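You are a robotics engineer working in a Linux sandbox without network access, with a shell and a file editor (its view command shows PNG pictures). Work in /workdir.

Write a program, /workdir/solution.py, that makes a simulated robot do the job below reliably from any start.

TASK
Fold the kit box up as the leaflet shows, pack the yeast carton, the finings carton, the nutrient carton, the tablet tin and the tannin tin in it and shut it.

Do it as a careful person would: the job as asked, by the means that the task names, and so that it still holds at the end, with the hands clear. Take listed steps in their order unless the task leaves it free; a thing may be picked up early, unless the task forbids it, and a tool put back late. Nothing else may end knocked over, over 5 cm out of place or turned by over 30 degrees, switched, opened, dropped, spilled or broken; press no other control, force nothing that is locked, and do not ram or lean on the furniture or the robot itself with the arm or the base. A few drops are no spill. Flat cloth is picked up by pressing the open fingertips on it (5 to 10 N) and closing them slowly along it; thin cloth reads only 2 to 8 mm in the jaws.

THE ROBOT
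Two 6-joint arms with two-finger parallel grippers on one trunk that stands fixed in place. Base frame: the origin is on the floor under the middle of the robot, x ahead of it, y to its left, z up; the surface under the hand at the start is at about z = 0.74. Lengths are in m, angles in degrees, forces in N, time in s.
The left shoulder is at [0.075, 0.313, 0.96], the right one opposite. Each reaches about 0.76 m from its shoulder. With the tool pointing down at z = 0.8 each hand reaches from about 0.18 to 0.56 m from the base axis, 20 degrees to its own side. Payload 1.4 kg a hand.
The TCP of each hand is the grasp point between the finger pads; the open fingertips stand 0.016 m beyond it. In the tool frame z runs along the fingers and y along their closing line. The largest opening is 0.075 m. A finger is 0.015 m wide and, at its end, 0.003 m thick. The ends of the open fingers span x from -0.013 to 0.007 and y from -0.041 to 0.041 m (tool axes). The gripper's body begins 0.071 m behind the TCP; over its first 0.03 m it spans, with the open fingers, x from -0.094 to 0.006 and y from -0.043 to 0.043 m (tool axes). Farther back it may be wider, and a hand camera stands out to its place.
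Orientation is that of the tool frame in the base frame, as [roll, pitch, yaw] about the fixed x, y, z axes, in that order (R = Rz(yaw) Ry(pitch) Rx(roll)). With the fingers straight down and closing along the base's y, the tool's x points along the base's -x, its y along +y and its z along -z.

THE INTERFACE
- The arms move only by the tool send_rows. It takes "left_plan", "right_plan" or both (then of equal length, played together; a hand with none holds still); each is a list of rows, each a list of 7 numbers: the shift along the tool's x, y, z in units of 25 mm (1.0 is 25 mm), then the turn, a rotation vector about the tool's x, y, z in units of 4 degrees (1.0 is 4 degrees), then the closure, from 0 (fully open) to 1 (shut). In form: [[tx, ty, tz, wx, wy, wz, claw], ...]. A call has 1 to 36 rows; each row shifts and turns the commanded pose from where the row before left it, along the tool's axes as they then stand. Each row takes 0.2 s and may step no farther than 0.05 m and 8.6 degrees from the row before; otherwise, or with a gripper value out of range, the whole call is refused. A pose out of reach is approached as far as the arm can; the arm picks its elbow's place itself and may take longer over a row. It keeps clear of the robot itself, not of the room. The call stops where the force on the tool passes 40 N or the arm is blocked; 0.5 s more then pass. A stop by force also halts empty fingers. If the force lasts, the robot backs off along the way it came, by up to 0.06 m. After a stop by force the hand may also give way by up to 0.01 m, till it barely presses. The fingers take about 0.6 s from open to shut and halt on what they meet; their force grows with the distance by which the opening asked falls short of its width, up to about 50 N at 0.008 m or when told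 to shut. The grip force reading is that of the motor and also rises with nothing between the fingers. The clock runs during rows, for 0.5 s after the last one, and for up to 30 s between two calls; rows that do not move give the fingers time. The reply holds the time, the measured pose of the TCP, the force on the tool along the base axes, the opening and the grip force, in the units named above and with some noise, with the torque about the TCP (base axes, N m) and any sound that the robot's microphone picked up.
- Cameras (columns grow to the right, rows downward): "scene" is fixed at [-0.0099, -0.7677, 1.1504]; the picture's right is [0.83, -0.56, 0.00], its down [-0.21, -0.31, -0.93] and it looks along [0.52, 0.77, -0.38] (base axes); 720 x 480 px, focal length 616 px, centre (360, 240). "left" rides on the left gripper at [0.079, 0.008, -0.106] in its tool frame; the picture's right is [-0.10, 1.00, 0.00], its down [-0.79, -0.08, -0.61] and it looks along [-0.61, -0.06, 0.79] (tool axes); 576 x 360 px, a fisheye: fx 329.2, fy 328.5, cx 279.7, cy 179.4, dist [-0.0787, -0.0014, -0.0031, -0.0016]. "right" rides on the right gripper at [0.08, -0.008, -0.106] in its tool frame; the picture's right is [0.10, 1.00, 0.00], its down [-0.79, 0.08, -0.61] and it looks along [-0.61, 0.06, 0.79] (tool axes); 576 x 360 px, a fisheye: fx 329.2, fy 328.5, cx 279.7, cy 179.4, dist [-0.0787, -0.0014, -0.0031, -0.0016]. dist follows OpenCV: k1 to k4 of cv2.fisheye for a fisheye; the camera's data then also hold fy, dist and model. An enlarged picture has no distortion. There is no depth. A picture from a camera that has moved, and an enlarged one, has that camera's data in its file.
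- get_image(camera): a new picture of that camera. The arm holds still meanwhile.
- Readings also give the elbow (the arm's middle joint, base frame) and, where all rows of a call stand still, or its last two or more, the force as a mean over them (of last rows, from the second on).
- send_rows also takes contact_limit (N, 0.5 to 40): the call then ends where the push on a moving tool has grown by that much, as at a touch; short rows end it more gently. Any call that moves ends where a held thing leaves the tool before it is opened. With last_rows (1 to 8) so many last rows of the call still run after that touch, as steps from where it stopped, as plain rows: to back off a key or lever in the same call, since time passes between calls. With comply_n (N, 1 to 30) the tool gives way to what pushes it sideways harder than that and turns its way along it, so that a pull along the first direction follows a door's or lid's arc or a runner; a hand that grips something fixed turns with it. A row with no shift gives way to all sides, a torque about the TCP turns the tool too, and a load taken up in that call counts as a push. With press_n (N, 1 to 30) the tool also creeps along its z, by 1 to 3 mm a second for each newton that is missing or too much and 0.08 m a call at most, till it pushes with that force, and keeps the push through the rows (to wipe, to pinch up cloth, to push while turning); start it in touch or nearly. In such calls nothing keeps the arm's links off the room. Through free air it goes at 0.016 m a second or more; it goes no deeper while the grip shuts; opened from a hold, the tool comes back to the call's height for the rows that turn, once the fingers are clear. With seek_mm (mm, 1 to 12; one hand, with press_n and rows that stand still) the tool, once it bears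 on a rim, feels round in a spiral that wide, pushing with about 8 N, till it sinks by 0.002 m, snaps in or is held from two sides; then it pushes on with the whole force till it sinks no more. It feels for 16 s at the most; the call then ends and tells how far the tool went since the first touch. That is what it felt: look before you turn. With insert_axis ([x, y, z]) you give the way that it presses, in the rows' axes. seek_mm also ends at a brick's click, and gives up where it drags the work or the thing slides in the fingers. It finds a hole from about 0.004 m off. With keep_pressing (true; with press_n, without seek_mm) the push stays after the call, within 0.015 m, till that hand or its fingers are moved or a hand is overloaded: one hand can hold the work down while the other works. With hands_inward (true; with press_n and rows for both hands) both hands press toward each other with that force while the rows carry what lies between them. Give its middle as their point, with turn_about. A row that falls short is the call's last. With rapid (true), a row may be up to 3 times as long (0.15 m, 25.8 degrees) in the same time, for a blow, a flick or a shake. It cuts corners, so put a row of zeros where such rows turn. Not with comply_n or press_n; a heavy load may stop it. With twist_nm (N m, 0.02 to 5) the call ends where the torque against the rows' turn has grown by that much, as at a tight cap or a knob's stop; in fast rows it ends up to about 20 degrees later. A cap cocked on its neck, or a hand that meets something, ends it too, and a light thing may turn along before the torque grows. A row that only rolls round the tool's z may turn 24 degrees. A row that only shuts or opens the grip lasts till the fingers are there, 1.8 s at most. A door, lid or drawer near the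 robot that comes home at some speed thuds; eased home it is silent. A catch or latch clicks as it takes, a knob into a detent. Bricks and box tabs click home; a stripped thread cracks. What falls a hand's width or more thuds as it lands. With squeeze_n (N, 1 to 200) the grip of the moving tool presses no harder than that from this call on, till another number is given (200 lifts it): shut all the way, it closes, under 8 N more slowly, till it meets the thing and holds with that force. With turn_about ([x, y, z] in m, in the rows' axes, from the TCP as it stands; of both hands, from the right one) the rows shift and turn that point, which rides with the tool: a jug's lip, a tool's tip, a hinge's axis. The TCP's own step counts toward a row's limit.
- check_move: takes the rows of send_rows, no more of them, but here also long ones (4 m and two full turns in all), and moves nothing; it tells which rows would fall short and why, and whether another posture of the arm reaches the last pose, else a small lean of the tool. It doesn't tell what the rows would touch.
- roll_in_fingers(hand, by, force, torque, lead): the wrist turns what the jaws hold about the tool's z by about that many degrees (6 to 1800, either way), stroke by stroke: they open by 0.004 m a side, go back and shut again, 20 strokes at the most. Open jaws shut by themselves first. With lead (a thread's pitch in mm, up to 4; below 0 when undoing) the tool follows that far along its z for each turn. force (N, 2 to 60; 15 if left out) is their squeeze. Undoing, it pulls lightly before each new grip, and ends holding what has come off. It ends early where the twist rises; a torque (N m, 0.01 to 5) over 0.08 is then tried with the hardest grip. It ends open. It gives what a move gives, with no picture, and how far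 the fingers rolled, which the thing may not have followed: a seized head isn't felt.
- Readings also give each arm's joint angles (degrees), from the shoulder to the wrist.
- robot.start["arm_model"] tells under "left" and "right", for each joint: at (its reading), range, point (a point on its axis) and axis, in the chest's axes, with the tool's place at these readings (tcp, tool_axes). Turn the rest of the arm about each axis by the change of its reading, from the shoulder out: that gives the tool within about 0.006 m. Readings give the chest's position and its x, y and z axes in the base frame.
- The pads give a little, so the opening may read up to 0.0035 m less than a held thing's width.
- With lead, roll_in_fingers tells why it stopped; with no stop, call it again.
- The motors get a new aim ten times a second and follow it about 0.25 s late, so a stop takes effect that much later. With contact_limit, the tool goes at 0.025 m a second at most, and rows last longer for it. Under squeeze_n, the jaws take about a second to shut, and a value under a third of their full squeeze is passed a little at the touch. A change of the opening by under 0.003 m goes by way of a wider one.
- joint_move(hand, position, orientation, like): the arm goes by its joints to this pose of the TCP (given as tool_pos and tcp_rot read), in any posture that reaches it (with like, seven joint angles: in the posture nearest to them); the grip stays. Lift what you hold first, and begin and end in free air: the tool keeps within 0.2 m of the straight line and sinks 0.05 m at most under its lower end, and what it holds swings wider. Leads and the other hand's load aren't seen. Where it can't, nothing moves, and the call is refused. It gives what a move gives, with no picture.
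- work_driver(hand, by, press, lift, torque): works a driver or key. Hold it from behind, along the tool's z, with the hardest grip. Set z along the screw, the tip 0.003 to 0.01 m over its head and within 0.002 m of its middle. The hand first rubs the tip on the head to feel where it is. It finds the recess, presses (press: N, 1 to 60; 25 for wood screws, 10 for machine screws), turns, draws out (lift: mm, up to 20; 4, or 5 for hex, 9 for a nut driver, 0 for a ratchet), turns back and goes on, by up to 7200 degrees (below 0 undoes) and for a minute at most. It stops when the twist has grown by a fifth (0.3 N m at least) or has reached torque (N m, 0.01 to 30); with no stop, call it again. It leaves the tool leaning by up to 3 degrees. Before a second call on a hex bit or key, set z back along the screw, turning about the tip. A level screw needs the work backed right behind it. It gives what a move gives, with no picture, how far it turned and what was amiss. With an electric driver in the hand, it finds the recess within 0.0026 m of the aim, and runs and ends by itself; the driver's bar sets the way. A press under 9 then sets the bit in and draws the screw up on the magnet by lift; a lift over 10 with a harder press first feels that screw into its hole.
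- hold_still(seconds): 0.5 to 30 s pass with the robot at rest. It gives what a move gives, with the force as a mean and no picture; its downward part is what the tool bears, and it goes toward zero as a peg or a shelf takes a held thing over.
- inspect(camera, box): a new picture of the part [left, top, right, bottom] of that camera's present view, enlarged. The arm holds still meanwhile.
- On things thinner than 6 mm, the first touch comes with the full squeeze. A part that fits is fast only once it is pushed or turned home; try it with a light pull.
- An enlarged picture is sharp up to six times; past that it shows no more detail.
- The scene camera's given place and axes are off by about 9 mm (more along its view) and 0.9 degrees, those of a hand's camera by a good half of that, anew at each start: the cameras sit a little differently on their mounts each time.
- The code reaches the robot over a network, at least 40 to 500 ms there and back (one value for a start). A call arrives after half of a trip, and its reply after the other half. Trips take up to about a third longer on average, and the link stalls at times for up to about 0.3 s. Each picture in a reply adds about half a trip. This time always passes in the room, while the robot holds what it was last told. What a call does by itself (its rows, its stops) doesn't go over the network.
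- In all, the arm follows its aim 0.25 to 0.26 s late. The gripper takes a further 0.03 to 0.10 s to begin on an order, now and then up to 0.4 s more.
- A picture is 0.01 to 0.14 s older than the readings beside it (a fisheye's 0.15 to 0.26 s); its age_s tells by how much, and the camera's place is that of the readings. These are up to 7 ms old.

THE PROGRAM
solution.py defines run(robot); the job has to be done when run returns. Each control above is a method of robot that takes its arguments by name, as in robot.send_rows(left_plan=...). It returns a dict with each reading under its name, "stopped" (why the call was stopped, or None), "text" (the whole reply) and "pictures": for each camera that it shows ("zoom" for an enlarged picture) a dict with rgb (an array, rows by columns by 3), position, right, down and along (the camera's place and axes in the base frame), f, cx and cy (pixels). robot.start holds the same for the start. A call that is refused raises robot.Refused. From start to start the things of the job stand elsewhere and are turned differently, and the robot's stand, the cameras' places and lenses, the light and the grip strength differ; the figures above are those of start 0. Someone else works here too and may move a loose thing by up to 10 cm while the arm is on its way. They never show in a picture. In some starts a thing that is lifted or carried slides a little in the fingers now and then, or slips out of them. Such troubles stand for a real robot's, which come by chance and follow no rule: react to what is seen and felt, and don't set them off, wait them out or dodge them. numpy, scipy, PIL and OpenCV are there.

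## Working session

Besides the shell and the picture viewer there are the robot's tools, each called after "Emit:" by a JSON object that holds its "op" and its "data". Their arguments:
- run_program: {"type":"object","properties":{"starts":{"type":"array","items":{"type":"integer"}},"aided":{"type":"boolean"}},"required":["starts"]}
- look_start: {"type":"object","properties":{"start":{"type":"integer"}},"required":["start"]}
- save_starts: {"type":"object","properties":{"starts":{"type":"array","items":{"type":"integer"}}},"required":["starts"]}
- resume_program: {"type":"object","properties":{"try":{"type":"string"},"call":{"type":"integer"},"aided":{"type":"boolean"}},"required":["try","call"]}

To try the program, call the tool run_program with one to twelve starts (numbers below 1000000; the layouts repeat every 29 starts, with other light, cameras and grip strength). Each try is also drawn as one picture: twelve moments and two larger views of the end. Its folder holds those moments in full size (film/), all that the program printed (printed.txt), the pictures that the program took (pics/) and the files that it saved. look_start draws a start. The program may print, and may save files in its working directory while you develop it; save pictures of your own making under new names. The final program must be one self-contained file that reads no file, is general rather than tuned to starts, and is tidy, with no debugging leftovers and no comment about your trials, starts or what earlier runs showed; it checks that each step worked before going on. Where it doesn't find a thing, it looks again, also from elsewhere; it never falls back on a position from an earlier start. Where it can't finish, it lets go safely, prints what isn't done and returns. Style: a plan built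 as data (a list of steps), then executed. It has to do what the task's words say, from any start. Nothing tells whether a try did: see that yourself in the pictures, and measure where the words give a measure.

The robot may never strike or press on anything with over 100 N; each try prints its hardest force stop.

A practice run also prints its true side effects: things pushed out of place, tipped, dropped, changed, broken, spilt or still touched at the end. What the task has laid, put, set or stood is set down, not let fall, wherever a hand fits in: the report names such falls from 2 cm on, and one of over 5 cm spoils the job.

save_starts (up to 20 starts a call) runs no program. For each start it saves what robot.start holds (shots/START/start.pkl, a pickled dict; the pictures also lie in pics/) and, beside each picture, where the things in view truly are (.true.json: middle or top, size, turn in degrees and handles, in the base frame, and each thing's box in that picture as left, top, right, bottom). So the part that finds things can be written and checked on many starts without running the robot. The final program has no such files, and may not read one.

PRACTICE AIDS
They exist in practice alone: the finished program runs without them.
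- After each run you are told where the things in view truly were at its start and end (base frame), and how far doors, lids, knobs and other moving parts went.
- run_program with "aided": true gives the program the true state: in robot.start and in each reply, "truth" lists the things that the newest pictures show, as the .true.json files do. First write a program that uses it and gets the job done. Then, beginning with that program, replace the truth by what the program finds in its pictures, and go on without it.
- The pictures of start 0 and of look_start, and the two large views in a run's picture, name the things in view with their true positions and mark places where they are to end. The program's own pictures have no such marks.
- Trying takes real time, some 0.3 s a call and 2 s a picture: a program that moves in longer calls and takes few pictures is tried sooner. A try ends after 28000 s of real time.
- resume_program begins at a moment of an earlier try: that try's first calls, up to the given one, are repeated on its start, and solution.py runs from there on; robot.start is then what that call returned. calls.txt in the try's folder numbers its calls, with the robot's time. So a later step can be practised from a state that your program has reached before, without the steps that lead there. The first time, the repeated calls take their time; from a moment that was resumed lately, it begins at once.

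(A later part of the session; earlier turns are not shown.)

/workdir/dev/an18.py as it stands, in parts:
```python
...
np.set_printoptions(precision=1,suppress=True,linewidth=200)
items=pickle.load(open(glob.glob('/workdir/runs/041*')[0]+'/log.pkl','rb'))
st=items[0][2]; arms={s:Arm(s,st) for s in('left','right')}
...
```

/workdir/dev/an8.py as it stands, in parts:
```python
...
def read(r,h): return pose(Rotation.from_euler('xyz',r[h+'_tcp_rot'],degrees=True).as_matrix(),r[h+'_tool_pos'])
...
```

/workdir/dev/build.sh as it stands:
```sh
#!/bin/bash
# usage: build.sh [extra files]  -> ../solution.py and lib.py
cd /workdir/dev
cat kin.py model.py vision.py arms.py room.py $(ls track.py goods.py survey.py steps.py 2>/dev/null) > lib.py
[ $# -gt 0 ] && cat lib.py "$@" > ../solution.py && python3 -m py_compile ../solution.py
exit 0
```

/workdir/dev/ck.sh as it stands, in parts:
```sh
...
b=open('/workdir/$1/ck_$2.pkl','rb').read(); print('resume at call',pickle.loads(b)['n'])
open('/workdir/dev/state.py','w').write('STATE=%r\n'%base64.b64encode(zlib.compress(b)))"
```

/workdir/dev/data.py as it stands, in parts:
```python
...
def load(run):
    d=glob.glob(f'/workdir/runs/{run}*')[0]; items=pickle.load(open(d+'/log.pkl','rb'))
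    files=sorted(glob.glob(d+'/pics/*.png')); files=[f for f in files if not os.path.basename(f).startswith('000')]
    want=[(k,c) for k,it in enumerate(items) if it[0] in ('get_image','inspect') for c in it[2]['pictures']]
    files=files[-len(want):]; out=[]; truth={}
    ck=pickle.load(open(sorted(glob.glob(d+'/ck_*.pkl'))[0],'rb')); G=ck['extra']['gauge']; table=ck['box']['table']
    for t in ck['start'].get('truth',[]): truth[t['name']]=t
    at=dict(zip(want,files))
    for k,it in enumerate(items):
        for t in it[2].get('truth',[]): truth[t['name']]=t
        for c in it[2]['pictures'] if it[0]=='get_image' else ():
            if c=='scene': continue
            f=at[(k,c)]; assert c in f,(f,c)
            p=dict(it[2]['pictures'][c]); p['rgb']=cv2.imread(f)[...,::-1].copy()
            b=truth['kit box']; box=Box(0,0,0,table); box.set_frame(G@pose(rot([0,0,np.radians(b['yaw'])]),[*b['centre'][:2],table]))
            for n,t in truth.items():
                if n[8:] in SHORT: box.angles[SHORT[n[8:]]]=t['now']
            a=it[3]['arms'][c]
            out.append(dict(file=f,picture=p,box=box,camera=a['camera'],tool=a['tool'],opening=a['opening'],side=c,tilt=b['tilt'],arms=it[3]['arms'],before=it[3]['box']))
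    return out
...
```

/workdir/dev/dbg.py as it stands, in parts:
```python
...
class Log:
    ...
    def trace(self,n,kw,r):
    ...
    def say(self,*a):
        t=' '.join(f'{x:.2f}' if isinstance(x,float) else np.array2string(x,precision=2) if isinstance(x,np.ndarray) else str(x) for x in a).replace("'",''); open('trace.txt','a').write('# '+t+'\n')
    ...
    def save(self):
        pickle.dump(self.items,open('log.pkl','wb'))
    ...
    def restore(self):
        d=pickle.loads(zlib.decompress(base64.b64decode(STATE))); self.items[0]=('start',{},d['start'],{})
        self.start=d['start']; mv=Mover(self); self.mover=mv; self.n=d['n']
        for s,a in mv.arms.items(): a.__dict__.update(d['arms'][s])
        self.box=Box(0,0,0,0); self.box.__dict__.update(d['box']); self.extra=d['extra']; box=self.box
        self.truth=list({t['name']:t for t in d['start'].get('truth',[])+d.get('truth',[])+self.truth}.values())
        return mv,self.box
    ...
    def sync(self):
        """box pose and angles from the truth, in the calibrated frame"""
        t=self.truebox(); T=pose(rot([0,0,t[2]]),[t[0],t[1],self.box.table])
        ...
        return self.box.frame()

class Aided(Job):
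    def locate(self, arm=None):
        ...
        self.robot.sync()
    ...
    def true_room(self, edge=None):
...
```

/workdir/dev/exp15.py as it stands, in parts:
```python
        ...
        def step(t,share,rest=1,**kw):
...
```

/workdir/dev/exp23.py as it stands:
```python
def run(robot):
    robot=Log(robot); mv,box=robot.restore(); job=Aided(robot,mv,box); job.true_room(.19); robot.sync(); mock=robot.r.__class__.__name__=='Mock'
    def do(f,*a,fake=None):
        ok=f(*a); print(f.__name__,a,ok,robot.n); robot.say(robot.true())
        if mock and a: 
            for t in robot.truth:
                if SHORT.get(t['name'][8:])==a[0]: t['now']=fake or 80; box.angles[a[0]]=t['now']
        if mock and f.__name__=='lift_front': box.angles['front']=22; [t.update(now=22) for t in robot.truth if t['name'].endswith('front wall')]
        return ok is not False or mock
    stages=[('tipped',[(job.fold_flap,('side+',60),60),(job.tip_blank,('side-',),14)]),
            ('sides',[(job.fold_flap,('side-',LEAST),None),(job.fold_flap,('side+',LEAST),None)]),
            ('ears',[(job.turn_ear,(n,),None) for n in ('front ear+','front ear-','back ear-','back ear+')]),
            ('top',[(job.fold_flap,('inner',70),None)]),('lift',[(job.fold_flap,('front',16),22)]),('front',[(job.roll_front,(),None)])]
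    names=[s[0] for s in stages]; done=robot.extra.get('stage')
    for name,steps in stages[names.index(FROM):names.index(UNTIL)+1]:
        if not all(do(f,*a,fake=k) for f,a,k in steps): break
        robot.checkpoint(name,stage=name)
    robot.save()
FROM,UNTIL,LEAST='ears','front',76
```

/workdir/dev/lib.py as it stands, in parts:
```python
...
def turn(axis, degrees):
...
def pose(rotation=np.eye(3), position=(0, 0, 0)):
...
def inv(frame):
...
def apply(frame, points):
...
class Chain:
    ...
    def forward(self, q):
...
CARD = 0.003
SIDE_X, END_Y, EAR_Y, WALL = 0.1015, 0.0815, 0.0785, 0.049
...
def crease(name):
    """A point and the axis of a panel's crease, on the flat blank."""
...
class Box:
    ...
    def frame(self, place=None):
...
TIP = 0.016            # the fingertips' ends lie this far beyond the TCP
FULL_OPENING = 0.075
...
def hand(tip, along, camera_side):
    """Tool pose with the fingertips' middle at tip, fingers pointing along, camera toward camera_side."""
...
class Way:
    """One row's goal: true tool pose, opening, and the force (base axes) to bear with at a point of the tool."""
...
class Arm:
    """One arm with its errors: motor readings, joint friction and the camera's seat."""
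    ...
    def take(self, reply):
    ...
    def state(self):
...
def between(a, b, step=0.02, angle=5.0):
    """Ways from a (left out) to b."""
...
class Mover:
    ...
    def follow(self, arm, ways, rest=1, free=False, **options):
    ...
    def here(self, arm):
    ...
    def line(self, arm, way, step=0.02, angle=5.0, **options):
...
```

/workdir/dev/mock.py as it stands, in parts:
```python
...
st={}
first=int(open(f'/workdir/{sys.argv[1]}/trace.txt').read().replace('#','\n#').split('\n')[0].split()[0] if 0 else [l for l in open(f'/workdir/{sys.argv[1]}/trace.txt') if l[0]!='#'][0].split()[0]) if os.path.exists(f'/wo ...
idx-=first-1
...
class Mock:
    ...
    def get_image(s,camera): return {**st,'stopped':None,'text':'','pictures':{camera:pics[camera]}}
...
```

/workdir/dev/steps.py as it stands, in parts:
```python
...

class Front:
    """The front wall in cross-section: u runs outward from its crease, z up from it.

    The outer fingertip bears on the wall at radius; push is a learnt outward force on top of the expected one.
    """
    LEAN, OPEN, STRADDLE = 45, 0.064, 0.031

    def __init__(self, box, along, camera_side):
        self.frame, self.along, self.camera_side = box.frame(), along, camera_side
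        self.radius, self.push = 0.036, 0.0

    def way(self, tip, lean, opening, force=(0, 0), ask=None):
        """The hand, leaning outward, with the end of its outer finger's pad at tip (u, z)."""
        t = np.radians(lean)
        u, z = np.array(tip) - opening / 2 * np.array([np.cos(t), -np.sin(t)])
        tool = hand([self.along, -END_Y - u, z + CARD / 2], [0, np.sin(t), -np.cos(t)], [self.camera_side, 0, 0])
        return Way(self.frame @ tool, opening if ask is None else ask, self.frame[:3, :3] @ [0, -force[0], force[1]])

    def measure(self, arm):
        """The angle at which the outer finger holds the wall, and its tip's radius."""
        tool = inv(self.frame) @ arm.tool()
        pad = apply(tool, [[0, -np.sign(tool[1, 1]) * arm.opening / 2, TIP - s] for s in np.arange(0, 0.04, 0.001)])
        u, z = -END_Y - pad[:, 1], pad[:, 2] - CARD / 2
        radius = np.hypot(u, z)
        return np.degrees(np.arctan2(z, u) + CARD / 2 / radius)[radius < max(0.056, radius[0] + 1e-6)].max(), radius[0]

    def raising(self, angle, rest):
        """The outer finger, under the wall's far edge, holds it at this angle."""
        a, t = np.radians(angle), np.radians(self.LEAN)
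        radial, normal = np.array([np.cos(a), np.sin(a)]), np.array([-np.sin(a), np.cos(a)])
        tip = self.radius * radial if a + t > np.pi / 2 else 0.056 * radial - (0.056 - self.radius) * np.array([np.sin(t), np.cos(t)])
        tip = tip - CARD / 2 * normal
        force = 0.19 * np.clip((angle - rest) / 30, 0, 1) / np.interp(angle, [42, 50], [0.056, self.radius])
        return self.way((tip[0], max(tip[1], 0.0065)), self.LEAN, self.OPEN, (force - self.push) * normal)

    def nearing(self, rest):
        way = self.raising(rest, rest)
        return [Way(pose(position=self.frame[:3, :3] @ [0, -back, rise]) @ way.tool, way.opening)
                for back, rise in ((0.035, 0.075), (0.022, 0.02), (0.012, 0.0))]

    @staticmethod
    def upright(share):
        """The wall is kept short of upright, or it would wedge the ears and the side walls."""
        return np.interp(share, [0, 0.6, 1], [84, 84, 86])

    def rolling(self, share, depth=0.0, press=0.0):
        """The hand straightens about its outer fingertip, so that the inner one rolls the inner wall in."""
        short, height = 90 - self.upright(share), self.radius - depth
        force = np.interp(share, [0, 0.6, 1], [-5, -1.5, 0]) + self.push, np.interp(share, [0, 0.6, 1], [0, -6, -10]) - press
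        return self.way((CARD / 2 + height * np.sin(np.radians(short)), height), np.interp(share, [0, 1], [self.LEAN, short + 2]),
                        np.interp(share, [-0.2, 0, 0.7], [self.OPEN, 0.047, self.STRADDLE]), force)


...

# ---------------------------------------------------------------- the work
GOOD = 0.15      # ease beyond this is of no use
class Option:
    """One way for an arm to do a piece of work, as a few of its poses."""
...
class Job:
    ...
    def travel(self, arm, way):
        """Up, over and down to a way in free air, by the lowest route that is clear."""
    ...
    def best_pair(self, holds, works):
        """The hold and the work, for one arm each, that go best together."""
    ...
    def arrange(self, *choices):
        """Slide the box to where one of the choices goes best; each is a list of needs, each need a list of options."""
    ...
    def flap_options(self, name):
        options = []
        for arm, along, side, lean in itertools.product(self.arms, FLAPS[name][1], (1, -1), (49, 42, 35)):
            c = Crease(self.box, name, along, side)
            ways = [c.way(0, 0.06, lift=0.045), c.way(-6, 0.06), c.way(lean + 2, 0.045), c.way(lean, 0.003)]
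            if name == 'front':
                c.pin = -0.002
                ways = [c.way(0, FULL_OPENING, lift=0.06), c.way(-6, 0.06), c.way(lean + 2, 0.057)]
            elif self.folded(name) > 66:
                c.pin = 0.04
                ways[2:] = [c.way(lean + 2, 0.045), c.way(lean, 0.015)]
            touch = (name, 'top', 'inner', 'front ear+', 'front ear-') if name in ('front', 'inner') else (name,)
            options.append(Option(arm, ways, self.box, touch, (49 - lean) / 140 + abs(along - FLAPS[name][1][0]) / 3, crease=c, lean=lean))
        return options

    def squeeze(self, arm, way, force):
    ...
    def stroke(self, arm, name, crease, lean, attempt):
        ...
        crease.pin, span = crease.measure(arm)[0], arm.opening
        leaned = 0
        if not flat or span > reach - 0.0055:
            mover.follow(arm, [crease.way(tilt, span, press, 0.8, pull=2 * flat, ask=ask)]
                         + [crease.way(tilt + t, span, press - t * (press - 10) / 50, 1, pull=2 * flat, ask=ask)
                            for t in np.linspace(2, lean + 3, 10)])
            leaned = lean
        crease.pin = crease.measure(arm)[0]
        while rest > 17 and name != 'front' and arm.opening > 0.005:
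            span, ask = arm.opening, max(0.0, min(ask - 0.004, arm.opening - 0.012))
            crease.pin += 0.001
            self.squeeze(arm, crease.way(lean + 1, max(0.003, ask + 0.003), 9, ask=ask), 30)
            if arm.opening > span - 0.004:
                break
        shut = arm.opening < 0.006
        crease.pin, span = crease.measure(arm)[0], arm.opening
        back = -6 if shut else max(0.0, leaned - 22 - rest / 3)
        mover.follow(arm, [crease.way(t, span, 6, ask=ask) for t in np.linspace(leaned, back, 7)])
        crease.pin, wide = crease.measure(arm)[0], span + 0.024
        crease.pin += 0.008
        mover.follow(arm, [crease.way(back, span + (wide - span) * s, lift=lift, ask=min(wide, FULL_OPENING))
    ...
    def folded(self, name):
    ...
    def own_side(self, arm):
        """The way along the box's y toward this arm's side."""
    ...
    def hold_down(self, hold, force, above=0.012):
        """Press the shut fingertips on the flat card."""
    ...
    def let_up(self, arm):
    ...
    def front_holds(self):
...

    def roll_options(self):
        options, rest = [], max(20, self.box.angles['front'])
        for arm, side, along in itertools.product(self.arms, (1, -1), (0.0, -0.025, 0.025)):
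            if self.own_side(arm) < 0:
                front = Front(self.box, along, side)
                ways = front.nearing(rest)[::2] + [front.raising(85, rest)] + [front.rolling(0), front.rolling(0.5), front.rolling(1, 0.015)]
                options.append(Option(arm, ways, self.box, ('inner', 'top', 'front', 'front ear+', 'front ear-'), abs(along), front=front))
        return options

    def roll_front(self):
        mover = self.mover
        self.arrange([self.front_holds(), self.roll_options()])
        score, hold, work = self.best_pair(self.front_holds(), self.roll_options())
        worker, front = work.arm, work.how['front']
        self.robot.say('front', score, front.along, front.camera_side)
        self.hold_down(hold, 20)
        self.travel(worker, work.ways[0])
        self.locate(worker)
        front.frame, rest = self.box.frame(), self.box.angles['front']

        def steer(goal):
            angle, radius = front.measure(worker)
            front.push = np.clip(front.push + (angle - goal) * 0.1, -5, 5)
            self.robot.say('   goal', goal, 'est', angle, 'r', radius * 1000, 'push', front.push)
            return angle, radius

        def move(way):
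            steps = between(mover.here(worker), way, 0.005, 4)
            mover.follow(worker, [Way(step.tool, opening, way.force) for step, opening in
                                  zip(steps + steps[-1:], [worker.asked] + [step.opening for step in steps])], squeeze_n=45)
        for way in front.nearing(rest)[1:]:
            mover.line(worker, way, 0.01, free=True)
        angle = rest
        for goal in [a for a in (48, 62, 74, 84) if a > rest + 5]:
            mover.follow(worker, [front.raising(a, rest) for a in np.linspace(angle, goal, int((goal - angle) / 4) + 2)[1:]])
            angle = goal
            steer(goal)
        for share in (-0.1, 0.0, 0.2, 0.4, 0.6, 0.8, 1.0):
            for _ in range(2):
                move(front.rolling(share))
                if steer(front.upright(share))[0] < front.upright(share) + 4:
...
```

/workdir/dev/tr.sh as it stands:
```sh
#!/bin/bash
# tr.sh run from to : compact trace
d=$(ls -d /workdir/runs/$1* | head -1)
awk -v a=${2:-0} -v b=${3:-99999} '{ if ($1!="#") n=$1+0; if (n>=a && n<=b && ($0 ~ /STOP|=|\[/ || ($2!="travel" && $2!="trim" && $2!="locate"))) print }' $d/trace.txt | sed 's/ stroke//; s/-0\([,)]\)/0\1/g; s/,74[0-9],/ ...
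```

```bash
cd /workdir/dev; python3 - <<'EOF'
s=open('steps.py').read()
a=s.index('class Front:'); b=s.index("# ---------------------------------------------------------------- the work")
s=s[:a]+'''class Front:
    """The front wall in cross-section: u runs outward from its crease, z up from it.

    The outer fingertip bears on the wall at radius; push is a learnt outward force on top of the expected one.
    """
    LEAN, STEEP, OPEN, STRADDLE = 45, 58, 0.066, 0.031

    def __init__(self, box, along, camera_side):
        self.frame, self.along, self.camera_side = box.frame(), along, camera_side
        self.radius, self.push = 0.037, 0.0

    def way(self, tip, lean, opening, force=(0, 0), ask=None):
        """The hand, leaning outward, with the end of its outer finger's pad at tip (u, z)."""
        t = np.radians(lean)
        u, z = np.array(tip) - opening / 2 * np.array([np.cos(t), -np.sin(t)])
        tool = hand([self.along, -END_Y - u, z + CARD / 2], [0, np.sin(t), -np.cos(t)], [self.camera_side, 0, 0])
        return Way(self.frame @ tool, opening if ask is None else ask, self.frame[:3, :3] @ [0, -force[0], force[1]])

    def pad(self, arm):
        """Points (u, z) along the outer finger's pad, from its end."""
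        tool = inv(self.frame) @ arm.tool()
        pad = apply(tool, [[0, -np.sign(tool[1, 1]) * arm.opening / 2, TIP - s] for s in np.arange(0, 0.04, 0.001)])
        return -END_Y - pad[:, 1], pad[:, 2] - CARD / 2

    def measure(self, arm):
        """The angle at which the outer finger holds the wall, and its tip's radius."""
        u, z = self.pad(arm)
        radius = np.hypot(u, z)
        return np.degrees(np.arctan2(z, u) + CARD / 2 / radius)[radius < max(0.056, radius[0] + 1e-6)].max(), radius[0]

    def prising(self, angle, fold, bear=1.0, off=(0, 0)):
        """The outer fingertip, low on the standing inner wall, has lifted the front wall by this angle."""
        tip = (0.0555 + 0.0145 * heading(fold) - CARD / 2 * heading(fold + 90)) * heading(angle) + complex(*off)
        force = bear * (4.5 - self.push) * heading(angle + 118)
        return self.way((tip.real, tip.imag), self.LEAN, self.OPEN, (force.real, force.imag))

    def raising(self, angle, rest, lean=LEAN):
        """The outer finger, under the wall's far edge, holds it at this angle."""
        tip = self.radius * heading(angle) if angle + lean > 90 else 0.056 * heading(angle) - (0.056 - self.radius) * heading(90 - lean)
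        tip -= CARD / 2 * heading(angle + 90)
        force = 0.19 * np.clip((angle - rest) / 30, 0, 1) / np.interp(angle, [42, 50], [0.056, self.radius])
        force = (force - self.push) * heading(angle + 90)
        return self.way((tip.real, max(tip.imag, 0.0065)), lean, self.OPEN, (force.real, force.imag))

    def nearing(self, rest):
        way = self.raising(rest, rest)
        return [Way(pose(position=self.frame[:3, :3] @ [0, -back, rise]) @ way.tool, way.opening)
                for back, rise in ((0.04, 0.075), (0.028, 0.02), (0.014, 0.0))]

    def rolling(self, lean, depth=0.0, press=0.0):
        """The hand straightens about its outer fingertip, so that the inner one rolls the inner wall in."""
        height = self.radius - depth
        force = np.interp(lean, [6, 20, 45], [0, -1, -4]) + self.push, np.interp(lean, [6, 20, 50], [-10, -7, 0]) - press
        return self.way((CARD / 2 + height * np.sin(np.radians(90 - UPRIGHT)), height), lean,
                        np.interp(lean, [12, 30, self.STEEP], [self.STRADDLE, 0.035, 0.043]), force)


def heading(degrees):
    return np.exp(1j * np.radians(degrees))


UPRIGHT = 85     # the front wall is kept short of upright, or it would wedge the ears and the side walls
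# name: its width, the places along its crease to work at, the farthest that it is bent
FLAPS = {'side+': (0.0485, (0.0, -0.025, 0.025), 140), 'side-': (0.0485, (0.0, -0.025, 0.025), 140),
         'wing+': (0.04, (0.222, 0.205), 140), 'wing-': (0.04, (0.222, 0.205), 140),
         'flap': (0.04, (0.0, -0.03, 0.03), 140), 'inner': (0.0478, (0.0,), 100)}


'''+s[b:]
s=s.replace('''            if name == 'front':
                c.pin = -0.002
                ways = [c.way(0, FULL_OPENING, lift=0.06), c.way(-6, 0.06), c.way(lean + 2, 0.057)]
            elif self.folded(name) > 66:''','''            if self.folded(name) > 66:''')
s=s.replace("if name in ('front', 'inner') else (name,)","if name == 'inner' else (name,)")
s=s.replace('''        if name == 'front':
            crease.pin, wide = -0.002, FULL_OPENING
            mover.line(arm, crease.way(-2.8, wide, lift=0.03), free=True)
            crease.pin = 0.007
''','')
s=s.replace('''        while rest > 17 and name != 'front' and arm.opening > 0.005:
            span, ask = arm.opening, max(0.0, min(ask - 0.004, arm.opening - 0.012))
            crease.pin += 0.001
            self.squeeze(arm, crease.way(lean + 1, max(0.003, ask + 0.003), 9, ask=ask), 30)
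''','''        while rest > 16 and arm.opening > 0.005:
            span, held, ask = arm.opening, ask, max(0.0, min(ask - 0.004, arm.opening - 0.012))
            crease.pin += 0.001
            tilts = np.linspace(leaned, min(lean, FLAPS[name][2] - np.degrees(np.arccos(ask / length))), 4)[1:]
            if tilts[-1] < leaned:
                mover.follow(arm, [crease.way(t, span, 9, ask=held) for t in tilts])
            leaned = tilts[-1]
            self.squeeze(arm, crease.way(leaned + 1, max(0.003, ask + 0.003), 9, ask=ask), 30)
''')
a=s.index('    def roll_options(self):')
s=s[:a]+'''    def roll_options(self):
        options, rest, fold = [], max(20, self.box.angles['front']), self.folded('inner')
        for arm, side, along in itertools.product(self.arms, (1, -1), (0.0, -0.025, 0.025)):
            if self.own_side(arm) < 0:
                front = Front(self.box, along, side)
                ways = front.nearing(rest)[::2] + [front.rolling(front.STEEP), front.rolling(30), front.rolling(2, 0.015)]
                if self.box.angles['front'] < 15:
                    ways = [front.prising(0, fold, off=(0.035, 0.07)), front.prising(0, fold, off=(0.03, 0))] + ways[1:]
                options.append(Option(arm, ways, self.box, ('inner', 'top', 'front', 'front ear+', 'front ear-'), abs(along), front=front))
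        return options

    def prise_front(self, arm, front):
        """Break the front crease by lifting at the inner wall."""
        mover, fold = self.mover, self.folded('inner')
        for off in ((0.03, 0.01), (0.008, 0.0)):
            mover.line(arm, front.prising(0, fold, 0.0, off), 0.01, free=True)
        mover.follow(arm, [front.prising(0, fold, bear) for bear in (0, 0.4, 0.8)])
        angle = 0
        for goal in (18, 34, 48, 48):
            mover.follow(arm, [front.prising(a, fold) for a in np.linspace(angle, goal, 5)[1:]])
            angle, held = goal, front.measure(arm)[0] - 10
            front.push = np.clip(front.push + (held - goal) * 0.1, -5, 5)
            self.robot.say('   goal', goal, 'est', held, 'push', front.push)
            if held > 46:
                break
        front.push = 0.0
        mover.follow(arm, [front.prising(a, fold, bear, (off, 0)) for a, bear, off in
                           ((42, 0.7, 0), (34, 0.4, 0), (27, 0.1, 0), (22, 0, 0.004), (20, 0, 0.012), (20, 0, 0.022))])

    def roll_front(self):
        mover = self.mover
        self.arrange([self.front_holds(), self.roll_options()])
        score, hold, work = self.best_pair(self.front_holds(), self.roll_options())
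        worker, front = work.arm, work.how['front']
        self.robot.say('front', score, front.along, front.camera_side)
        self.hold_down(hold, 20)
        self.travel(worker, work.ways[0])
        self.locate(worker)
        if self.box.angles['front'] < 15:
            front.frame = self.box.frame()
            self.prise_front(worker, front)
            self.locate(worker)
        front.frame, rest = self.box.frame(), self.box.angles['front']

        def steer(goal):
            angle, radius = front.measure(worker)
            front.push = np.clip(front.push + (angle - goal) * 0.1, -5, 5)
            self.robot.say('   goal', goal, 'est', angle, 'r', radius * 1000, 'push', front.push)
            return angle, radius

        def move(way):
            steps = between(mover.here(worker), way, 0.005, 4)
            mover.follow(worker, [Way(step.tool, opening, way.force) for step, opening in
                                  zip(steps + steps[-1:], [worker.asked] + [step.opening for step in steps])], squeeze_n=45)
        for way in front.nearing(rest)[1:]:
            mover.line(worker, way, 0.01, free=True)
        angle = rest
        for goal in [a for a in (48, 62, 74, UPRIGHT) if a > rest + 5]:
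            mover.follow(worker, [front.raising(a, rest, np.interp(a, [50, 80], [front.LEAN, front.STEEP]))
                                  for a in np.linspace(angle, goal, int((goal - angle) / 4) + 2)[1:]])
            angle = goal
            steer(goal)
        for lean in (front.STEEP, 48, 38, 28, 17, 6):
            for _ in range(2):
                move(front.rolling(lean))
                if steer(UPRIGHT)[0] < UPRIGHT + 4:
                    break
        for press in (0, 4, 8, 12):
            move(front.rolling(5, front.radius - 0.02, press))
            if steer(UPRIGHT)[1] < 0.026:
                break
        self.robot.get_image(camera=hold.arm.side)
        height = front.measure(worker)[1]
        for opening in (0.022, 0.014):
            self.squeeze(worker, front.way((0.002, height), 2, opening, (front.push / 3, -10)), 45)
        self.squeeze(worker, front.way((0.0015, height), 0, 0.009, (0, -10), ask=0.0), 45)
        self.robot.get_image(camera=hold.arm.side)
        if not mover.heard:
            self.squeeze(worker, front.way((0.0015, height), 0, 0.009, (0, -28), ask=0.0), 22)
        height = front.measure(worker)[1]
        mover.follow(worker, [front.way((0.0015, height), 0, 0.009, ask=0.0)], rest=2)
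        mover.follow(worker, [front.way((0.010, height), 0, 0.026)], rest=4)
        self.robot.get_image(camera=hold.arm.side)
        mover.line(worker, front.way((0.010, 0.09), 0, 0.026), free=True)
        self.let_up(hold.arm)
        self.locate(worker)
'''
open('steps.py','w').write(s)
e=open('exp23.py').read()
e=e.replace("('top',[(job.fold_flap,('inner',70),None)]),('lift',[(job.fold_flap,('front',16),22)]),","('top',[(job.fold_flap,('inner',48),56)]),")
e=e.replace("FROM,UNTIL,LEAST='ears','front',76","FROM,UNTIL,LEAST='top','front',76")
open('exp23.py','w').write(e)
EOF
./ck.sh runs/043_start12 322; ./build.sh dbg.py state.py exp23.py; python3 mock.py runs/043_start12 322 2>&1 | tail -3
```

```text
resume at call 322
roll_front () None 765
CHECKPOINT front call 765
mock calls 394
```

Emit:
{"op": "resume_program", "data": {"try": "043_start12", "call": 322, "aided": true}}

```text
start 12: the program ran to its end; ended at 939 s after 106 calls; force stops 1, the hardest at 40 N; side effects: none; picture: runs/047_start12/film.png
truly, at the start (base frame, m): kit box middle [0.392, -0.08, 0.741], turned 173.0 degrees; yeast carton middle [0.502, 0.306, 0.754], turned -12.0 degrees; kit box inside top [0.392, -0.082, 0.743], turned 173.0 degrees; finings carton middle [0.528, 0.227, 0.755], turned -12.0 degrees; nutrient carton middle [0.472, 0.165, 0.755], turned -12.0 degrees; tablet tin middle [0.594, 0.287, 0.755], turned -12.0 degrees; tannin tin middle [0.564, 0.146, 0.755], turned -12.0 degrees; kit box right side middle [0.267, -0.064, 0.741], turned to 0.0 degrees (shut 90.0, open 0.0); kit box right front ear middle [0.281, 0.042, 0.741], turned to -0.0 degrees (shut 90.0, open 0.0); kit box right back ear middle [0.254, -0.169, 0.741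], turned to 0.0 degrees (shut 90.0, open 0.0); kit box front wall middle [0.406, 0.025, 0.741], turned to -0.0 degrees (shut 90.0, open 0.0); kit box wall top middle [0.409, 0.053, 0.741], turned to -0.0 degrees (shut 90.0, open 0.0); kit box inner wall middle [0.413, 0.08, 0.741], turned to -0.0 degrees (shut 90.0, open 0.0); kit box back wall middle [0.379, -0.186, 0.741], turned to -0.0 degrees (shut 90.0, open 0.0); kit box right lid wing middle [0.251, -0.274, 0.741], turned to 0.0 degrees (shut 90.0, open 0.0); kit box left side middle [0.518, -0.096, 0.741], turned to 0.0 degrees (shut 90.0, open 0.0)
truly, at the end (base frame, m): kit box middle [0.374, -0.196, 0.741], turned -166.0 degrees; yeast carton middle [0.502, 0.306, 0.754], turned -12.0 degrees; kit box inside top [0.375, -0.198, 0.743], turned -166.0 degrees; finings carton middle [0.528, 0.227, 0.755], turned -12.0 degrees; nutrient carton middle [0.472, 0.165, 0.755], turned -12.0 degrees; tablet tin middle [0.594, 0.287, 0.755], turned -12.0 degrees; tannin tin middle [0.564, 0.146, 0.755], turned -12.0 degrees; kit box inner wall middle [0.352, -0.108, 0.798], turned to 73.0 degrees (shut 90.0, open 0.0); kit box wall top middle [0.347, -0.088, 0.784], turned to 27.1 degrees (shut 90.0, open 0.0); kit box front wall middle [0.351, -0.103, 0.761], turned to 52.5 degrees (shut 90.0, open 0.0); kit box right front ear middle [0.28, -0.135, 0.77], turned to 80.8 degrees (shut 90.0, open 0.0); kit box right back ear middle [0.318, -0.301, 0.77], turned to 68.6 degrees (shut 90.0, open 0.0); kit box back wall middle [0.4, -0.299, 0.742], turned to 0.2 degrees (shut 90.0, open 0.0); kit box right side middle [0.272, -0.222, 0.766], turned to 81.2 degrees (shut 90.0, open 0.0); kit box left back ear middle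 [0.473, -0.26, 0.77], turned to 74.1 degrees (shut 90.0, open 0.0); kit box left front ear middle [0.43, -0.096, 0.771], turned to 79.5 degrees (shut 90.0, open 0.0)
truly, parts that move: kit box right side turns from 90 (shut) to 0 (open) degrees: 0 at the start, 0 to 141.5 on the way, 81.2 at the end; kit box right front ear turns from 90 (shut) to 0 (open) degrees: -0 at the start, -10.6 to 145.6 on the way, 80.8 at the end; kit box right back ear turns from 90 (shut) to 0 (open) degrees: 0 at the start, -10.7 to 134.7 on the way, 68.6 at the end; kit box front wall turns from 90 (shut) to 0 (open) degrees: -0 at the start, -10.2 to 93.7 on the way, 52.5 at the end; kit box wall top turns from 90 (shut) to 0 (open) degrees: -0 at the start, -1.5 to 55.1 on the way, 27.1 at the end; kit box inner wall turns from 90 (shut) to 0 (open) degrees: -0 at the start, -0.1 to 125.8 on the way, 73 at the end; kit box back wall turns from 90 (shut) to 0 (open) degrees: -0 at the start, -2 to 2.4 on the way, 0.2 at the end; kit box right lid wing turns from 90 (shut) to 0 (open) degrees: 0 at the start, 0 to 0.1 on the way, 0.1 at the end
fold_flap ('inner', 48) True 369
CHECKPOINT top call 369
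roll_front () None 428
CHECKPOINT front call 428
```

```bash
cd /workdir/dev; ./tr.sh 047 322 500 150
```

```text
323 travel R(7,-176,83) m(6,-6,-2) z(1,2) F(0,1,-1) o67.0 g0 box=437,-242,-165,0 side+=79 fe+=76 be+=69 inner=17 side-=80 be-=74 fe-=58
326 take_wall R(106,7,27) m(1,7,3) z(-11,2) F(0,-1,1) o29.8 g0
329 squeeze R(105,1,25) m(2,1,2) z(-10,0) F(0,-1,-1) o2.5 g19 box=434,-243,-165,0
330 slide R(105,-1,27) m(1,-8,1) z(-11,1) F(-2,0,-1) o2.5 g19 box=415,-233,-174,1
331 trim R(105,0,28) m(0,0,1) z(-11,1) F(-1,-1,-1) o2.5 g19 box=415,-240,-175,1
332 leave_wal R(106,6,22) m(2,4,-2) z(-10,1) F(0,-1,1) o29.3 g0
333 leave_wal R(118,-4,73) m(4,-6,0) z(-11,1) F(1,0,-1) o29.3 g0
# inner right 49 [0.11] [   0. -137.    0.] [1. 0. 0.]
338 R(1,-164,7) m(1,-1,-1) z(0,3) F(2,1,1) o63.6 g0
341 R(0,-168,2) m(0,-5,1) z(0,3) F(0,2,15) o63.3 g0
342 R(0,-169,3) m(0,0,0) z(-1,3) F(-1,4,24) o63.1 g0
343 squeeze R(0,-160,1) m(0,-3,-2) z(0,2) F(0,-6,22) o43.6 g17 box=415,-238,-175,0
344 R(0,-151,22) m(-2,6,0) z(-1,-48) F(0,-2,10) o39.8 g9 box=414,-245,-176,0 top=7 inner=60
345 R(0,-153,21) m(-1,-2,1) z(0,-45) F(-1,0,9) o39.8 g9 top=5
346 squeeze R(-1,-150,27) m(-2,-1,10) z(0,-48) F(1,-2,11) o30.0 g10 inner=67
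347 R(0,-157,22) m(-2,-7,9) z(0,-33) F(0,1,12) o30.0 g10 top=1 inner=57
348 squeeze R(-1,-154,28) m(-2,-8,17) z(0,-36) F(0,0,17) o23.6 g27 inner=65
349 R(0,-158,24) m(-1,-11,14) z(0,-26) F(1,0,15) o23.2 g25 inner=56
350 squeeze R(-1,-156,27) m(-2,-13,19) z(0,-29) F(1,-2,17) o20.9 g27 inner=62
351 R(-1,-166,18) m(-2,-8,15) z(-1,0) F(3,0,13) o17.6 g28 inner=39
352 R(8,-171,37) m(6,1,-15) z(2,2) F(-1,1,-1) o44.9 g0 top=-2 inner=29
354 R(-5,-159,8) m(-5,3,-1) z(-1,4) F(0,0,0) o61.6 g0
357 R(-3,-161,2) m(-3,1,1) z(0,2) F(-1,-1,13) o61.6 g0
358 R(-3,-162,2) m(-3,0,0) z(0,2) F(-2,-1,18) o61.6 g0 top=0
359 squeeze R(-2,-154,1) m(-2,2,-1) z(0,2) F(-1,-2,14) o38.4 g4 inner=40
360 R(-2,-143,17) m(-2,3,-3) z(-2,-48) F(-2,-2,9) o31.9 g0 top=11 inner=87
361 R(-2,-147,13) m(-2,-2,-1) z(-1,-34) F(0,1,10) o32.0 g1 top=5 inner=79
362 squeeze R(-3,-140,11) m(-3,3,0) z(-1,-35) F(0,-2,8) o19.8 g3 box=414,-247,-176,0 top=7 inner=98
363 R(-2,-145,7) m(-2,-2,-1) z(-1,-20) F(0,1,12) o19.2 g0 top=3 inner=84
364 squeeze R(-2,-140,5) m(-2,-3,-1) z(-1,-21) F(-1,-2,9) o7.4 g0 box=414,-245,-176,0 top=8 inner=96
365 R(-2,-140,4) m(-3,-6,0) z(-1,-10) F(2,-1,9) o7.5 g0 top=5 inner=87
366 squeeze R(-1,-137,4) m(-2,-6,0) z(-1,-12) F(0,-3,8) o2.2 g30 top=8 inner=94
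367 R(-1,-138,4) m(-2,-1,1) z(-1,6) F(2,2,5) o2.2 g31 top=3 inner=80
368 R(3,-152,40) m(3,2,-11) z(1,1) F(-3,-1,-1) o26.4 g0 box=415,-256,-176,0 top=1 inner=53
# {box: (415, -256, 742, -176.0, 0), side+: 78.4, front ear+: 76.1, back ear+: 68.7, front: 1.1, top: 1.1, inner: 53.1, side-: 79.5, wing-: 1.3, back 
# arrange [-0.23] [0.14] [-40.  60.   0.] 10.00
373 take_wall R(107,3,27) m(1,3,3) z(-12,1) F(0,-1,1) o30.4 g0
376 squeeze R(107,1,21) m(1,1,-2) z(-11,0) F(0,-1,0) o9.0 g0
377 slide R(104,2,32) m(-8,-3,6) z(-13,1) F(-2,1,-1) o2.5 g20 box=380,-190,-166,3 side+=74
378 trim R(104,0,28) m(-1,1,1) z(-12,1) F(-1,0,2) o2.5 g20 box=375,-196,-166,2 side+=77
379 leave_wal R(108,1,24) m(2,2,0) z(-11,1) F(0,-1,1) o30.3 g0 box=375,-196,-166,0
380 leave_wal R(114,2,76) m(-2,2,4) z(-12,1) F(0,-1,-2) o30.3 g0
# front 0.09 0.03 1
384 hold_down R(10,30,3) m(10,5,-2) z(-16,-24) F(1,1,23) o0.0 g45
387 prise_fro L(27,-157,44) m(2,-3,-1) z(0,45) F(0,0,2) o65.9 g0
388 prise_fro L(24,-132,37) m(-2,0,2) z(0,45) F(0,-2,1) o65.9 g0
389 prise_fro L(23,-121,39) m(-2,3,4) z(0,46) F(1,-6,2) o66.1 g1 inner=60
390 prise_fro L(23,-113,57) m(-2,4,3) z(0,46) F(2,-4,-3) o66.4 g2 front=19 top=5 inner=68
#    goal 18 est 21.65 push 0.36
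391 prise_fro L(22,-100,77) m(-3,7,7) z(0,47) F(1,-4,-2) o66.3 g2 front=38 fe-=65
#    goal 34 est 42.61 push 1.23
392 prise_fro L(22,-89,85) m(-3,5,6) z(0,46) F(1,-4,0) o66.2 g1 front=48 fe-=71
#    goal 48 est 54.55 push 1.88
393 prise_fro L(25,-140,54) m(-1,-2,-3) z(0,45) F(-1,2,-1) o66.3 g0 front=21 top=1 inner=53
395 roll_fron L(25,-125,52) m(0,1,1) z(0,45) F(1,-3,2) o66.3 g0
396 roll_fron L(24,-111,33) m(-1,1,2) z(0,45) F(1,-2,2) o66.3 g0
397 roll_fron L(22,-85,50) m(-4,0,0) z(0,45) F(0,-4,-3) o66.5 g2 front=46
#    goal 48 est 46.00 r 36.51 push -0.20
398 roll_fron L(22,-81,58) m(-3,-1,-1) z(0,49) F(0,-4,-3) o66.6 g3 fe+=78 front=57 fe-=75
#    goal 62 est 58.29 r 37.08 push -0.57
399 roll_fron L(22,-74,65) m(-3,0,1) z(0,55) F(-1,-3,-1) o66.5 g2 fe+=84 front=73 fe-=83
#    goal 74 est 74.12 r 37.67 push -0.56
400 roll_fron L(23,-70,67) m(-3,-1,1) z(0,58) F(0,-7,1) o66.2 g1 fe+=88 front=83 fe-=87
#    goal 85 est 82.95 r 37.83 push -0.76
401 move L(23,-71,62) m(-2,4,6) z(0,59) F(1,-3,2) o42.2 g0 fe+=92 front=91 inner=52 fe-=96
#    goal 85 est 91.24 r 42.48 push -0.14
402 move L(23,-71,62) m(-2,4,6) z(0,59) F(0,-3,2) o42.2 g0
#    goal 85 est 91.20 r 42.51 push 0.48
403 move L(22,-68,56) m(-3,5,3) z(0,49) F(0,-4,-1) o40.6 g1 fe+=104 front=94 inner=59 fe-=102
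#    goal 85 est 92.10 r 38.79 push 1.19
404 move L(22,-68,56) m(-3,5,3) z(0,49) F(0,-3,-1) o40.6 g1
#    goal 85 est 92.09 r 38.84 push 1.90
405 move L(21,-67,54) m(-4,4,5) z(0,39) F(1,-3,4) o37.8 g2 fe+=100 top=4 inner=69
#    goal 85 est 91.32 r 40.86 push 2.53
406 move L(21,-68,54) m(-4,4,5) z(0,39) F(1,-3,4) o37.8 g1
#    goal 85 est 91.21 r 40.79 push 3.15
407 move L(21,-67,55) m(-4,4,9) z(0,29) F(0,-3,8) o35.7 g2 inner=72
#    goal 85 est 90.17 r 44.90 push 3.67
408 move L(21,-67,54) m(-4,4,8) z(0,29) F(1,-2,8) o35.7 g1 inner=74 fe-=103
#    goal 85 est 90.18 r 43.96 push 4.19
409 move L(21,-67,55) m(-4,4,12) z(0,19) F(0,-2,11) o32.4 g2 fe+=101 inner=77
#    goal 85 est 91.25 r 48.37 push 4.81
410 move L(21,-67,54) m(-4,4,12) z(0,18) F(0,-1,11) o32.4 g2 inner=79
#    goal 85 est 90.97 r 47.70 push 5.00
411 move L(20,-65,56) m(-5,6,16) z(0,8) F(0,0,14) o32.4 g2 side+=78 top=6 inner=82
#    goal 85 est 91.69 r 52.03 push 5.00
412 move L(20,-66,55) m(-5,5,15) z(0,8) F(1,0,14) o32.4 g2 inner=84
#    goal 85 est 91.30 r 51.23 push 5.00
413 move L(20,-65,54) m(-5,5,31) z(1,7) F(1,-2,20) o32.0 g1 top=8
#    goal 85 est 92.61 r 50.52 push 5.00
414 move L(21,-67,52) m(-4,3,29) z(1,7) F(-1,-1,23) o32.2 g2 side+=80 front=92 inner=86
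#    goal 85 est 90.37 r 48.30 push 5.00
415 move L(21,-67,50) m(-4,3,27) z(1,6) F(0,-3,26) o31.8 g1 top=10 inner=88
#    goal 85 est 90.71 r 46.82 push 5.00
416 move L(21,-67,48) m(-4,2,25) z(1,6) F(0,-3,26) o31.9 g1 side+=82 inner=90
#    goal 85 est 90.20 r 44.58 push 5.00
417 roll_fron get_image
418 squeeze L(20,-70,38) m(-6,3,-8) z(0,3) F(1,-1,9) o23.2 g7 side+=85 fe+=90 front=90 top=16 inner=119 fe-=90
419 squeeze L(18,-73,36) m(-7,3,-10) z(-1,2) F(-2,4,7) o16.1 g22 top=23 inner=126
420 squeeze L(20,-74,37) m(-5,5,-9) z(-1,1) F(1,-3,8) o11.8 g36 side+=87 top=36
421 roll_fron get_image top=37
422 squeeze L(20,-74,36) m(-6,5,-10) z(-1,1) F(0,-2,24) o9.2 g17 top=51 inner=123
423 roll_fron L(20,-75,34) m(-5,4,-2) z(-1,0) F(-1,-2,4) o8.5 g21 top=55
424 roll_fron L(20,-72,35) m(-5,6,-1) z(-1,1) F(0,-1,2) o25.6 g1 front=88 top=40 inner=105
425 roll_fron get_image
426 roll_fron L(20,-75,81) m(-5,4,-10) z(-1,0) F(1,-2,-1) o25.2 g0 side+=81 fe+=81 front=53 top=27 inner=73 fe-=80
427 let_up R(15,46,74) m(-5,2,2) z(-18,-23) F(-1,-1,-2) o0.0 g46
# {box: (374, -196, 741, -166.0, 0), side+: 81.2, front ear+: 80.8, back ear+: 68.6, front: 52.5, top: 27.1, inner: 73.0, side-: 79.4, wing-: 1.3, bac
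```

```bash
cd /workdir/dev
cat > mkck.py <<'EOF'
# mkck.py 045 396 : state.py for any (unstopped) call of a run
import sys,glob,pickle,zlib,base64,re,numpy as np
from lib import *
d=glob.glob('/workdir/runs/%s*'%sys.argv[1])[0]; n=int(sys.argv[2])
cks=[pickle.load(open(f,'rb')) for f in glob.glob(d+'/ck_*.pkl')]
L=pickle.load(open(d+'/log.pkl','rb')); last=max(c['n'] for c in cks); first=int(open(d+'/trace.txt').read().split('\n')[[not l.startswith('#') for l in open(d+'/trace.txt').read().split('\n')].index(True)].split()[0])
ck=max([c for c in cks if c['n']<=n] or cks[:1],key=lambda c:c['n']); name,kw,r,note=L[n-first+1]
start=ck['start']
for s,a in ck['arms'].items():
    arm=Arm(s,start); arm.__dict__.update(a)
    for _,kw2,r2,_ in L[:n-first+2]:
        arm.take(r2)
        if s+'_plan' in kw2: arm.asked=(1-kw2[s+'_plan'][-1][6])*FULL_OPENING
    for k in ('aim','goal','lean','errors'): setattr(arm,k,note['arms'][s][k])
    ck['arms'][s]={k:v for k,v in arm.__dict__.items() if k!='chain'}
for _,_,r2,_ in L[:n-first+2]: ck['truth']=list({t['name']:t for t in ck['truth']+r2.get('truth',[])}.values())
ck['n']=n; print(name,n,{s:round(a['opening'],4) for s,a in ck['arms'].items()})
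open('state.py','w').write('STATE=%r\n'%base64.b64encode(zlib.compress(pickle.dumps(ck))))
EOF
cat > exp25.py <<'EOF'
def run(robot):
    robot=Log(robot); mv,box=robot.restore(); job=Aided(robot,mv,box); job.true_room(.19); robot.sync()
    w=job.left; front=Front(box,-0.005,1)
    for squeeze,press,L in ((24,12,0),(24,22,6),(24,29,9),(24,33,9),(24,36,9),(20,36,9),(16,36,9)):
        h=front.measure(w)[1]
        mv.follow(w,[front.way((0.0015,h),0,0.009,(L,-press),ask=0.0)],rest=4,squeeze_n=squeeze)
        if mv.heard or h<0.004: break
    robot.get_image(camera='right')
    h=front.measure(w)[1]
    mv.follow(w,[front.way((0.0015,h),0,0.009,ask=0.0)],rest=2)
    mv.follow(w,[front.way((0.010,h),0,0.026)],rest=4)
    robot.save()
EOF
./build.sh; python3 mkck.py 045 396; ./build.sh dbg.py state.py exp25.py
```

```text
send_rows 396 {'left': 0.0083, 'right': 0.0}
```

Emit:
{"op": "resume_program", "data": {"try": "045_start12", "call": 396, "aided": true}}

```text
start 12: the program ran to its end; ended at 906 s after 10 calls; force stops 0; side effects: kit box front is still touched; kit box inner is still touched; picture: runs/048_start12/film.png
truly, at the start (base frame, m): kit box middle [0.392, -0.08, 0.741], turned 173.0 degrees; yeast carton middle [0.502, 0.306, 0.754], turned -12.0 degrees; kit box inside top [0.392, -0.082, 0.743], turned 173.0 degrees; finings carton middle [0.528, 0.227, 0.755], turned -12.0 degrees; nutrient carton middle [0.472, 0.165, 0.755], turned -12.0 degrees; tablet tin middle [0.594, 0.287, 0.755], turned -12.0 degrees; tannin tin middle [0.564, 0.146, 0.755], turned -12.0 degrees; kit box right side middle [0.267, -0.064, 0.741], turned to 0.0 degrees (shut 90.0, open 0.0); kit box right front ear middle [0.281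, 0.042, 0.741], turned to -0.0 degrees (shut 90.0, open 0.0); kit box right back ear middle [0.254, -0.169, 0.741], turned to 0.0 degrees (shut 90.0, open 0.0); kit box front wall middle [0.406, 0.025, 0.741], turned to -0.0 degrees (shut 90.0, open 0.0); kit box wall top middle [0.409, 0.053, 0.741], turned to -0.0 degrees (shut 90.0, open 0.0); kit box inner wall middle [0.413, 0.08, 0.741], turned to -0.0 degrees (shut 90.0, open 0.0); kit box back wall middle [0.379, -0.186, 0.741], turned to -0.0 degrees (shut 90.0, open 0.0); kit box right lid wing middle [0.251, -0.274, 0.741], turned to 0.0 degrees (shut 90.0, open 0.0); kit box left side middle [0.518, -0.096, 0.741], turned to 0.0 degrees (shut 90.0, open 0.0)
truly, at the end (base frame, m): kit box middle [0.362, -0.146, 0.741], turned -176.0 degrees; yeast carton middle [0.502, 0.306, 0.754], turned -12.0 degrees; kit box inside top [0.362, -0.148, 0.743], turned -176.0 degrees; finings carton middle [0.528, 0.227, 0.755], turned -12.0 degrees; nutrient carton middle [0.472, 0.165, 0.755], turned -12.0 degrees; tablet tin middle [0.594, 0.287, 0.755], turned -12.0 degrees; tannin tin middle [0.564, 0.146, 0.755], turned -12.0 degrees; kit box inner wall middle [0.358, -0.079, 0.773], turned to 110.1 degrees (shut 90.0, open 0.0); kit box front wall middle [0.357, -0.064, 0.766], turned to 88.8 degrees (shut 90.0, open 0.0); kit box wall top middle [0.357, -0.066, 0.793], turned to 46.7 degrees (shut 90.0, open 0.0); kit box back wall middle [0.37, -0.252, 0.741], turned to 0.0 degrees (shut 90.0, open 0.0); kit box right back ear middle [0.292, -0.24, 0.767], turned to 68.6 degrees (shut 90.0, open 0.0); kit box left front ear middle [0.43, -0.063, 0.767], turned to 89.5 degrees (shut 90.0, open 0.0); kit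 box right front ear middle [0.284, -0.073, 0.767], turned to 89.5 degrees (shut 90.0, open 0.0); kit box left back ear middle [0.444, -0.227, 0.767], turned to 73.9 degrees (shut 90.0, open 0.0); kit box right side middle [0.26, -0.153, 0.766], turned to 87.6 degrees (shut 90.0, open 0.0)
truly, parts that move: kit box right side turns from 90 (shut) to 0 (open) degrees: 0 at the start, 0 to 87.9 on the way, 87.6 at the end; kit box right front ear turns from 90 (shut) to 0 (open) degrees: -0 at the start, -0 to 93.6 on the way, 89.5 at the end; kit box right back ear turns from 90 (shut) to 0 (open) degrees: 0 at the start, 0 to 68.7 on the way, 68.6 at the end; kit box front wall turns from 90 (shut) to 0 (open) degrees: -0 at the start, -0 to 91 on the way, 88.8 at the end; kit box wall top turns from 90 (shut) to 0 (open) degrees: -0 at the start, -0 to 59.4 on the way, 46.7 at the end; kit box inner wall turns from 90 (shut) to 0 (open) degrees: -0 at the start, -0 to 124 on the way, 110.1 at the end; kit box back wall turns from 90 (shut) to 0 (open) degrees: -0 at the start, -0.9 to 0.2 on the way, 0 at the end; kit box right lid wing turns from 90 (shut) to 0 (open) degrees: 0 at the start, 0 to 0.1 on the way, 0.1 at the end
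```

```bash
cd /workdir/dev; ./tr.sh 048 322 500 190
```

```text
397 run L(-5,-76,14) m(0,2,-1) z(-1,-1) F(0,4,12) o8.3 g41 box=363,-158,-176,0 side+=88 fe+=90 be+=69 front=91 top=58 inner=121 side-=75 be-=74 fe-=90
398 run L(-5,-79,14) m(0,-1,0) z(-1,0) F(2,7,21) o8.3 g41
399 run L(-5,-79,14) m(0,-1,0) z(-1,-1) F(3,7,22) o8.3 g41
400 run L(-5,-79,14) m(0,-1,0) z(-1,-1) F(3,6,22) o8.3 g40
401 run L(-5,-78,15) m(-1,0,1) z(-1,0) F(3,5,23) o8.3 g42
402 run L(-5,-79,14) m(0,-1,-1) z(-1,-1) F(2,7,22) o8.3 g42
403 run L(-5,-79,14) m(0,-1,0) z(-1,-1) F(3,5,22) o8.3 g41
404 run get_image
405 run L(-5,-77,14) m(0,1,0) z(-1,0) F(-3,5,4) o8.3 g42
406 run L(-5,-68,12) m(0,-2,-2) z(-1,0) F(-2,3,1) o26.4 g1 box=362,-146,-176,0 front=89 top=47 inner=110
```

```bash
cd /workdir/dev; cat > exp25.py <<'EOF'
def run(robot):
    robot=Log(robot); mv,box=robot.restore(); job=Aided(robot,mv,box); job.true_room(.19); robot.sync()
    w=job.left; front=Front(box,0.020,1)
    def way(h,L,press,pitch,ask=0.0,o=0.009,u=0.0015):
        y=front.way((u,h),0,o,(L,-press),ask=ask); t=pose(position=(0,0,TIP))
        y.tool=y.tool@t@pose(turn([0,1,0],-pitch))@inv(t); return y
    h=front.measure(w)[1]
    print(way(h,0,0,12).tool[:3,2]@box.frame()[:3,:3], way(h,0,0,12).tool[:3,0]@box.frame()[:3,:3])
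    mv.follow(w,[way(h,0,10,p) for p in (3,6,9,12)],rest=2,squeeze_n=22)
    for press,L in ((20,2),(26,4),(30,5),(33,5),(36,5)):
        h=front.measure(w)[1]
        if mv.heard or h<0.008: break
        s=mv.follow(w,[way(h,L,press-3,12),way(h,L,press,12)],rest=3)
        print(np.linalg.norm(w.chain.forward(w.aim)[:3,3]-w.chain.forward(w.read)[:3,3]))
        if s: break
    robot.get_image(camera='right')
    h=front.measure(w)[1]
    mv.follow(w,[way(h,0,0,12)],rest=2)
    robot.get_image(camera='right')
    robot.save()
EOF
python3 mkck.py 047 422; ./build.sh dbg.py state.py exp25.py; python3 mock.py runs/047_start12 422 2>&1 | tail -8
```

```text
send_rows 422 {'left': 0.0092, 'right': 0.0}
[-0.2 -0.  -1. ] [ 1.   0.  -0.2]
0.09139981812099489
0.08632468784511092
0.08479366370126208
0.08323607015629067
0.08240780935441608
mock calls 7
```

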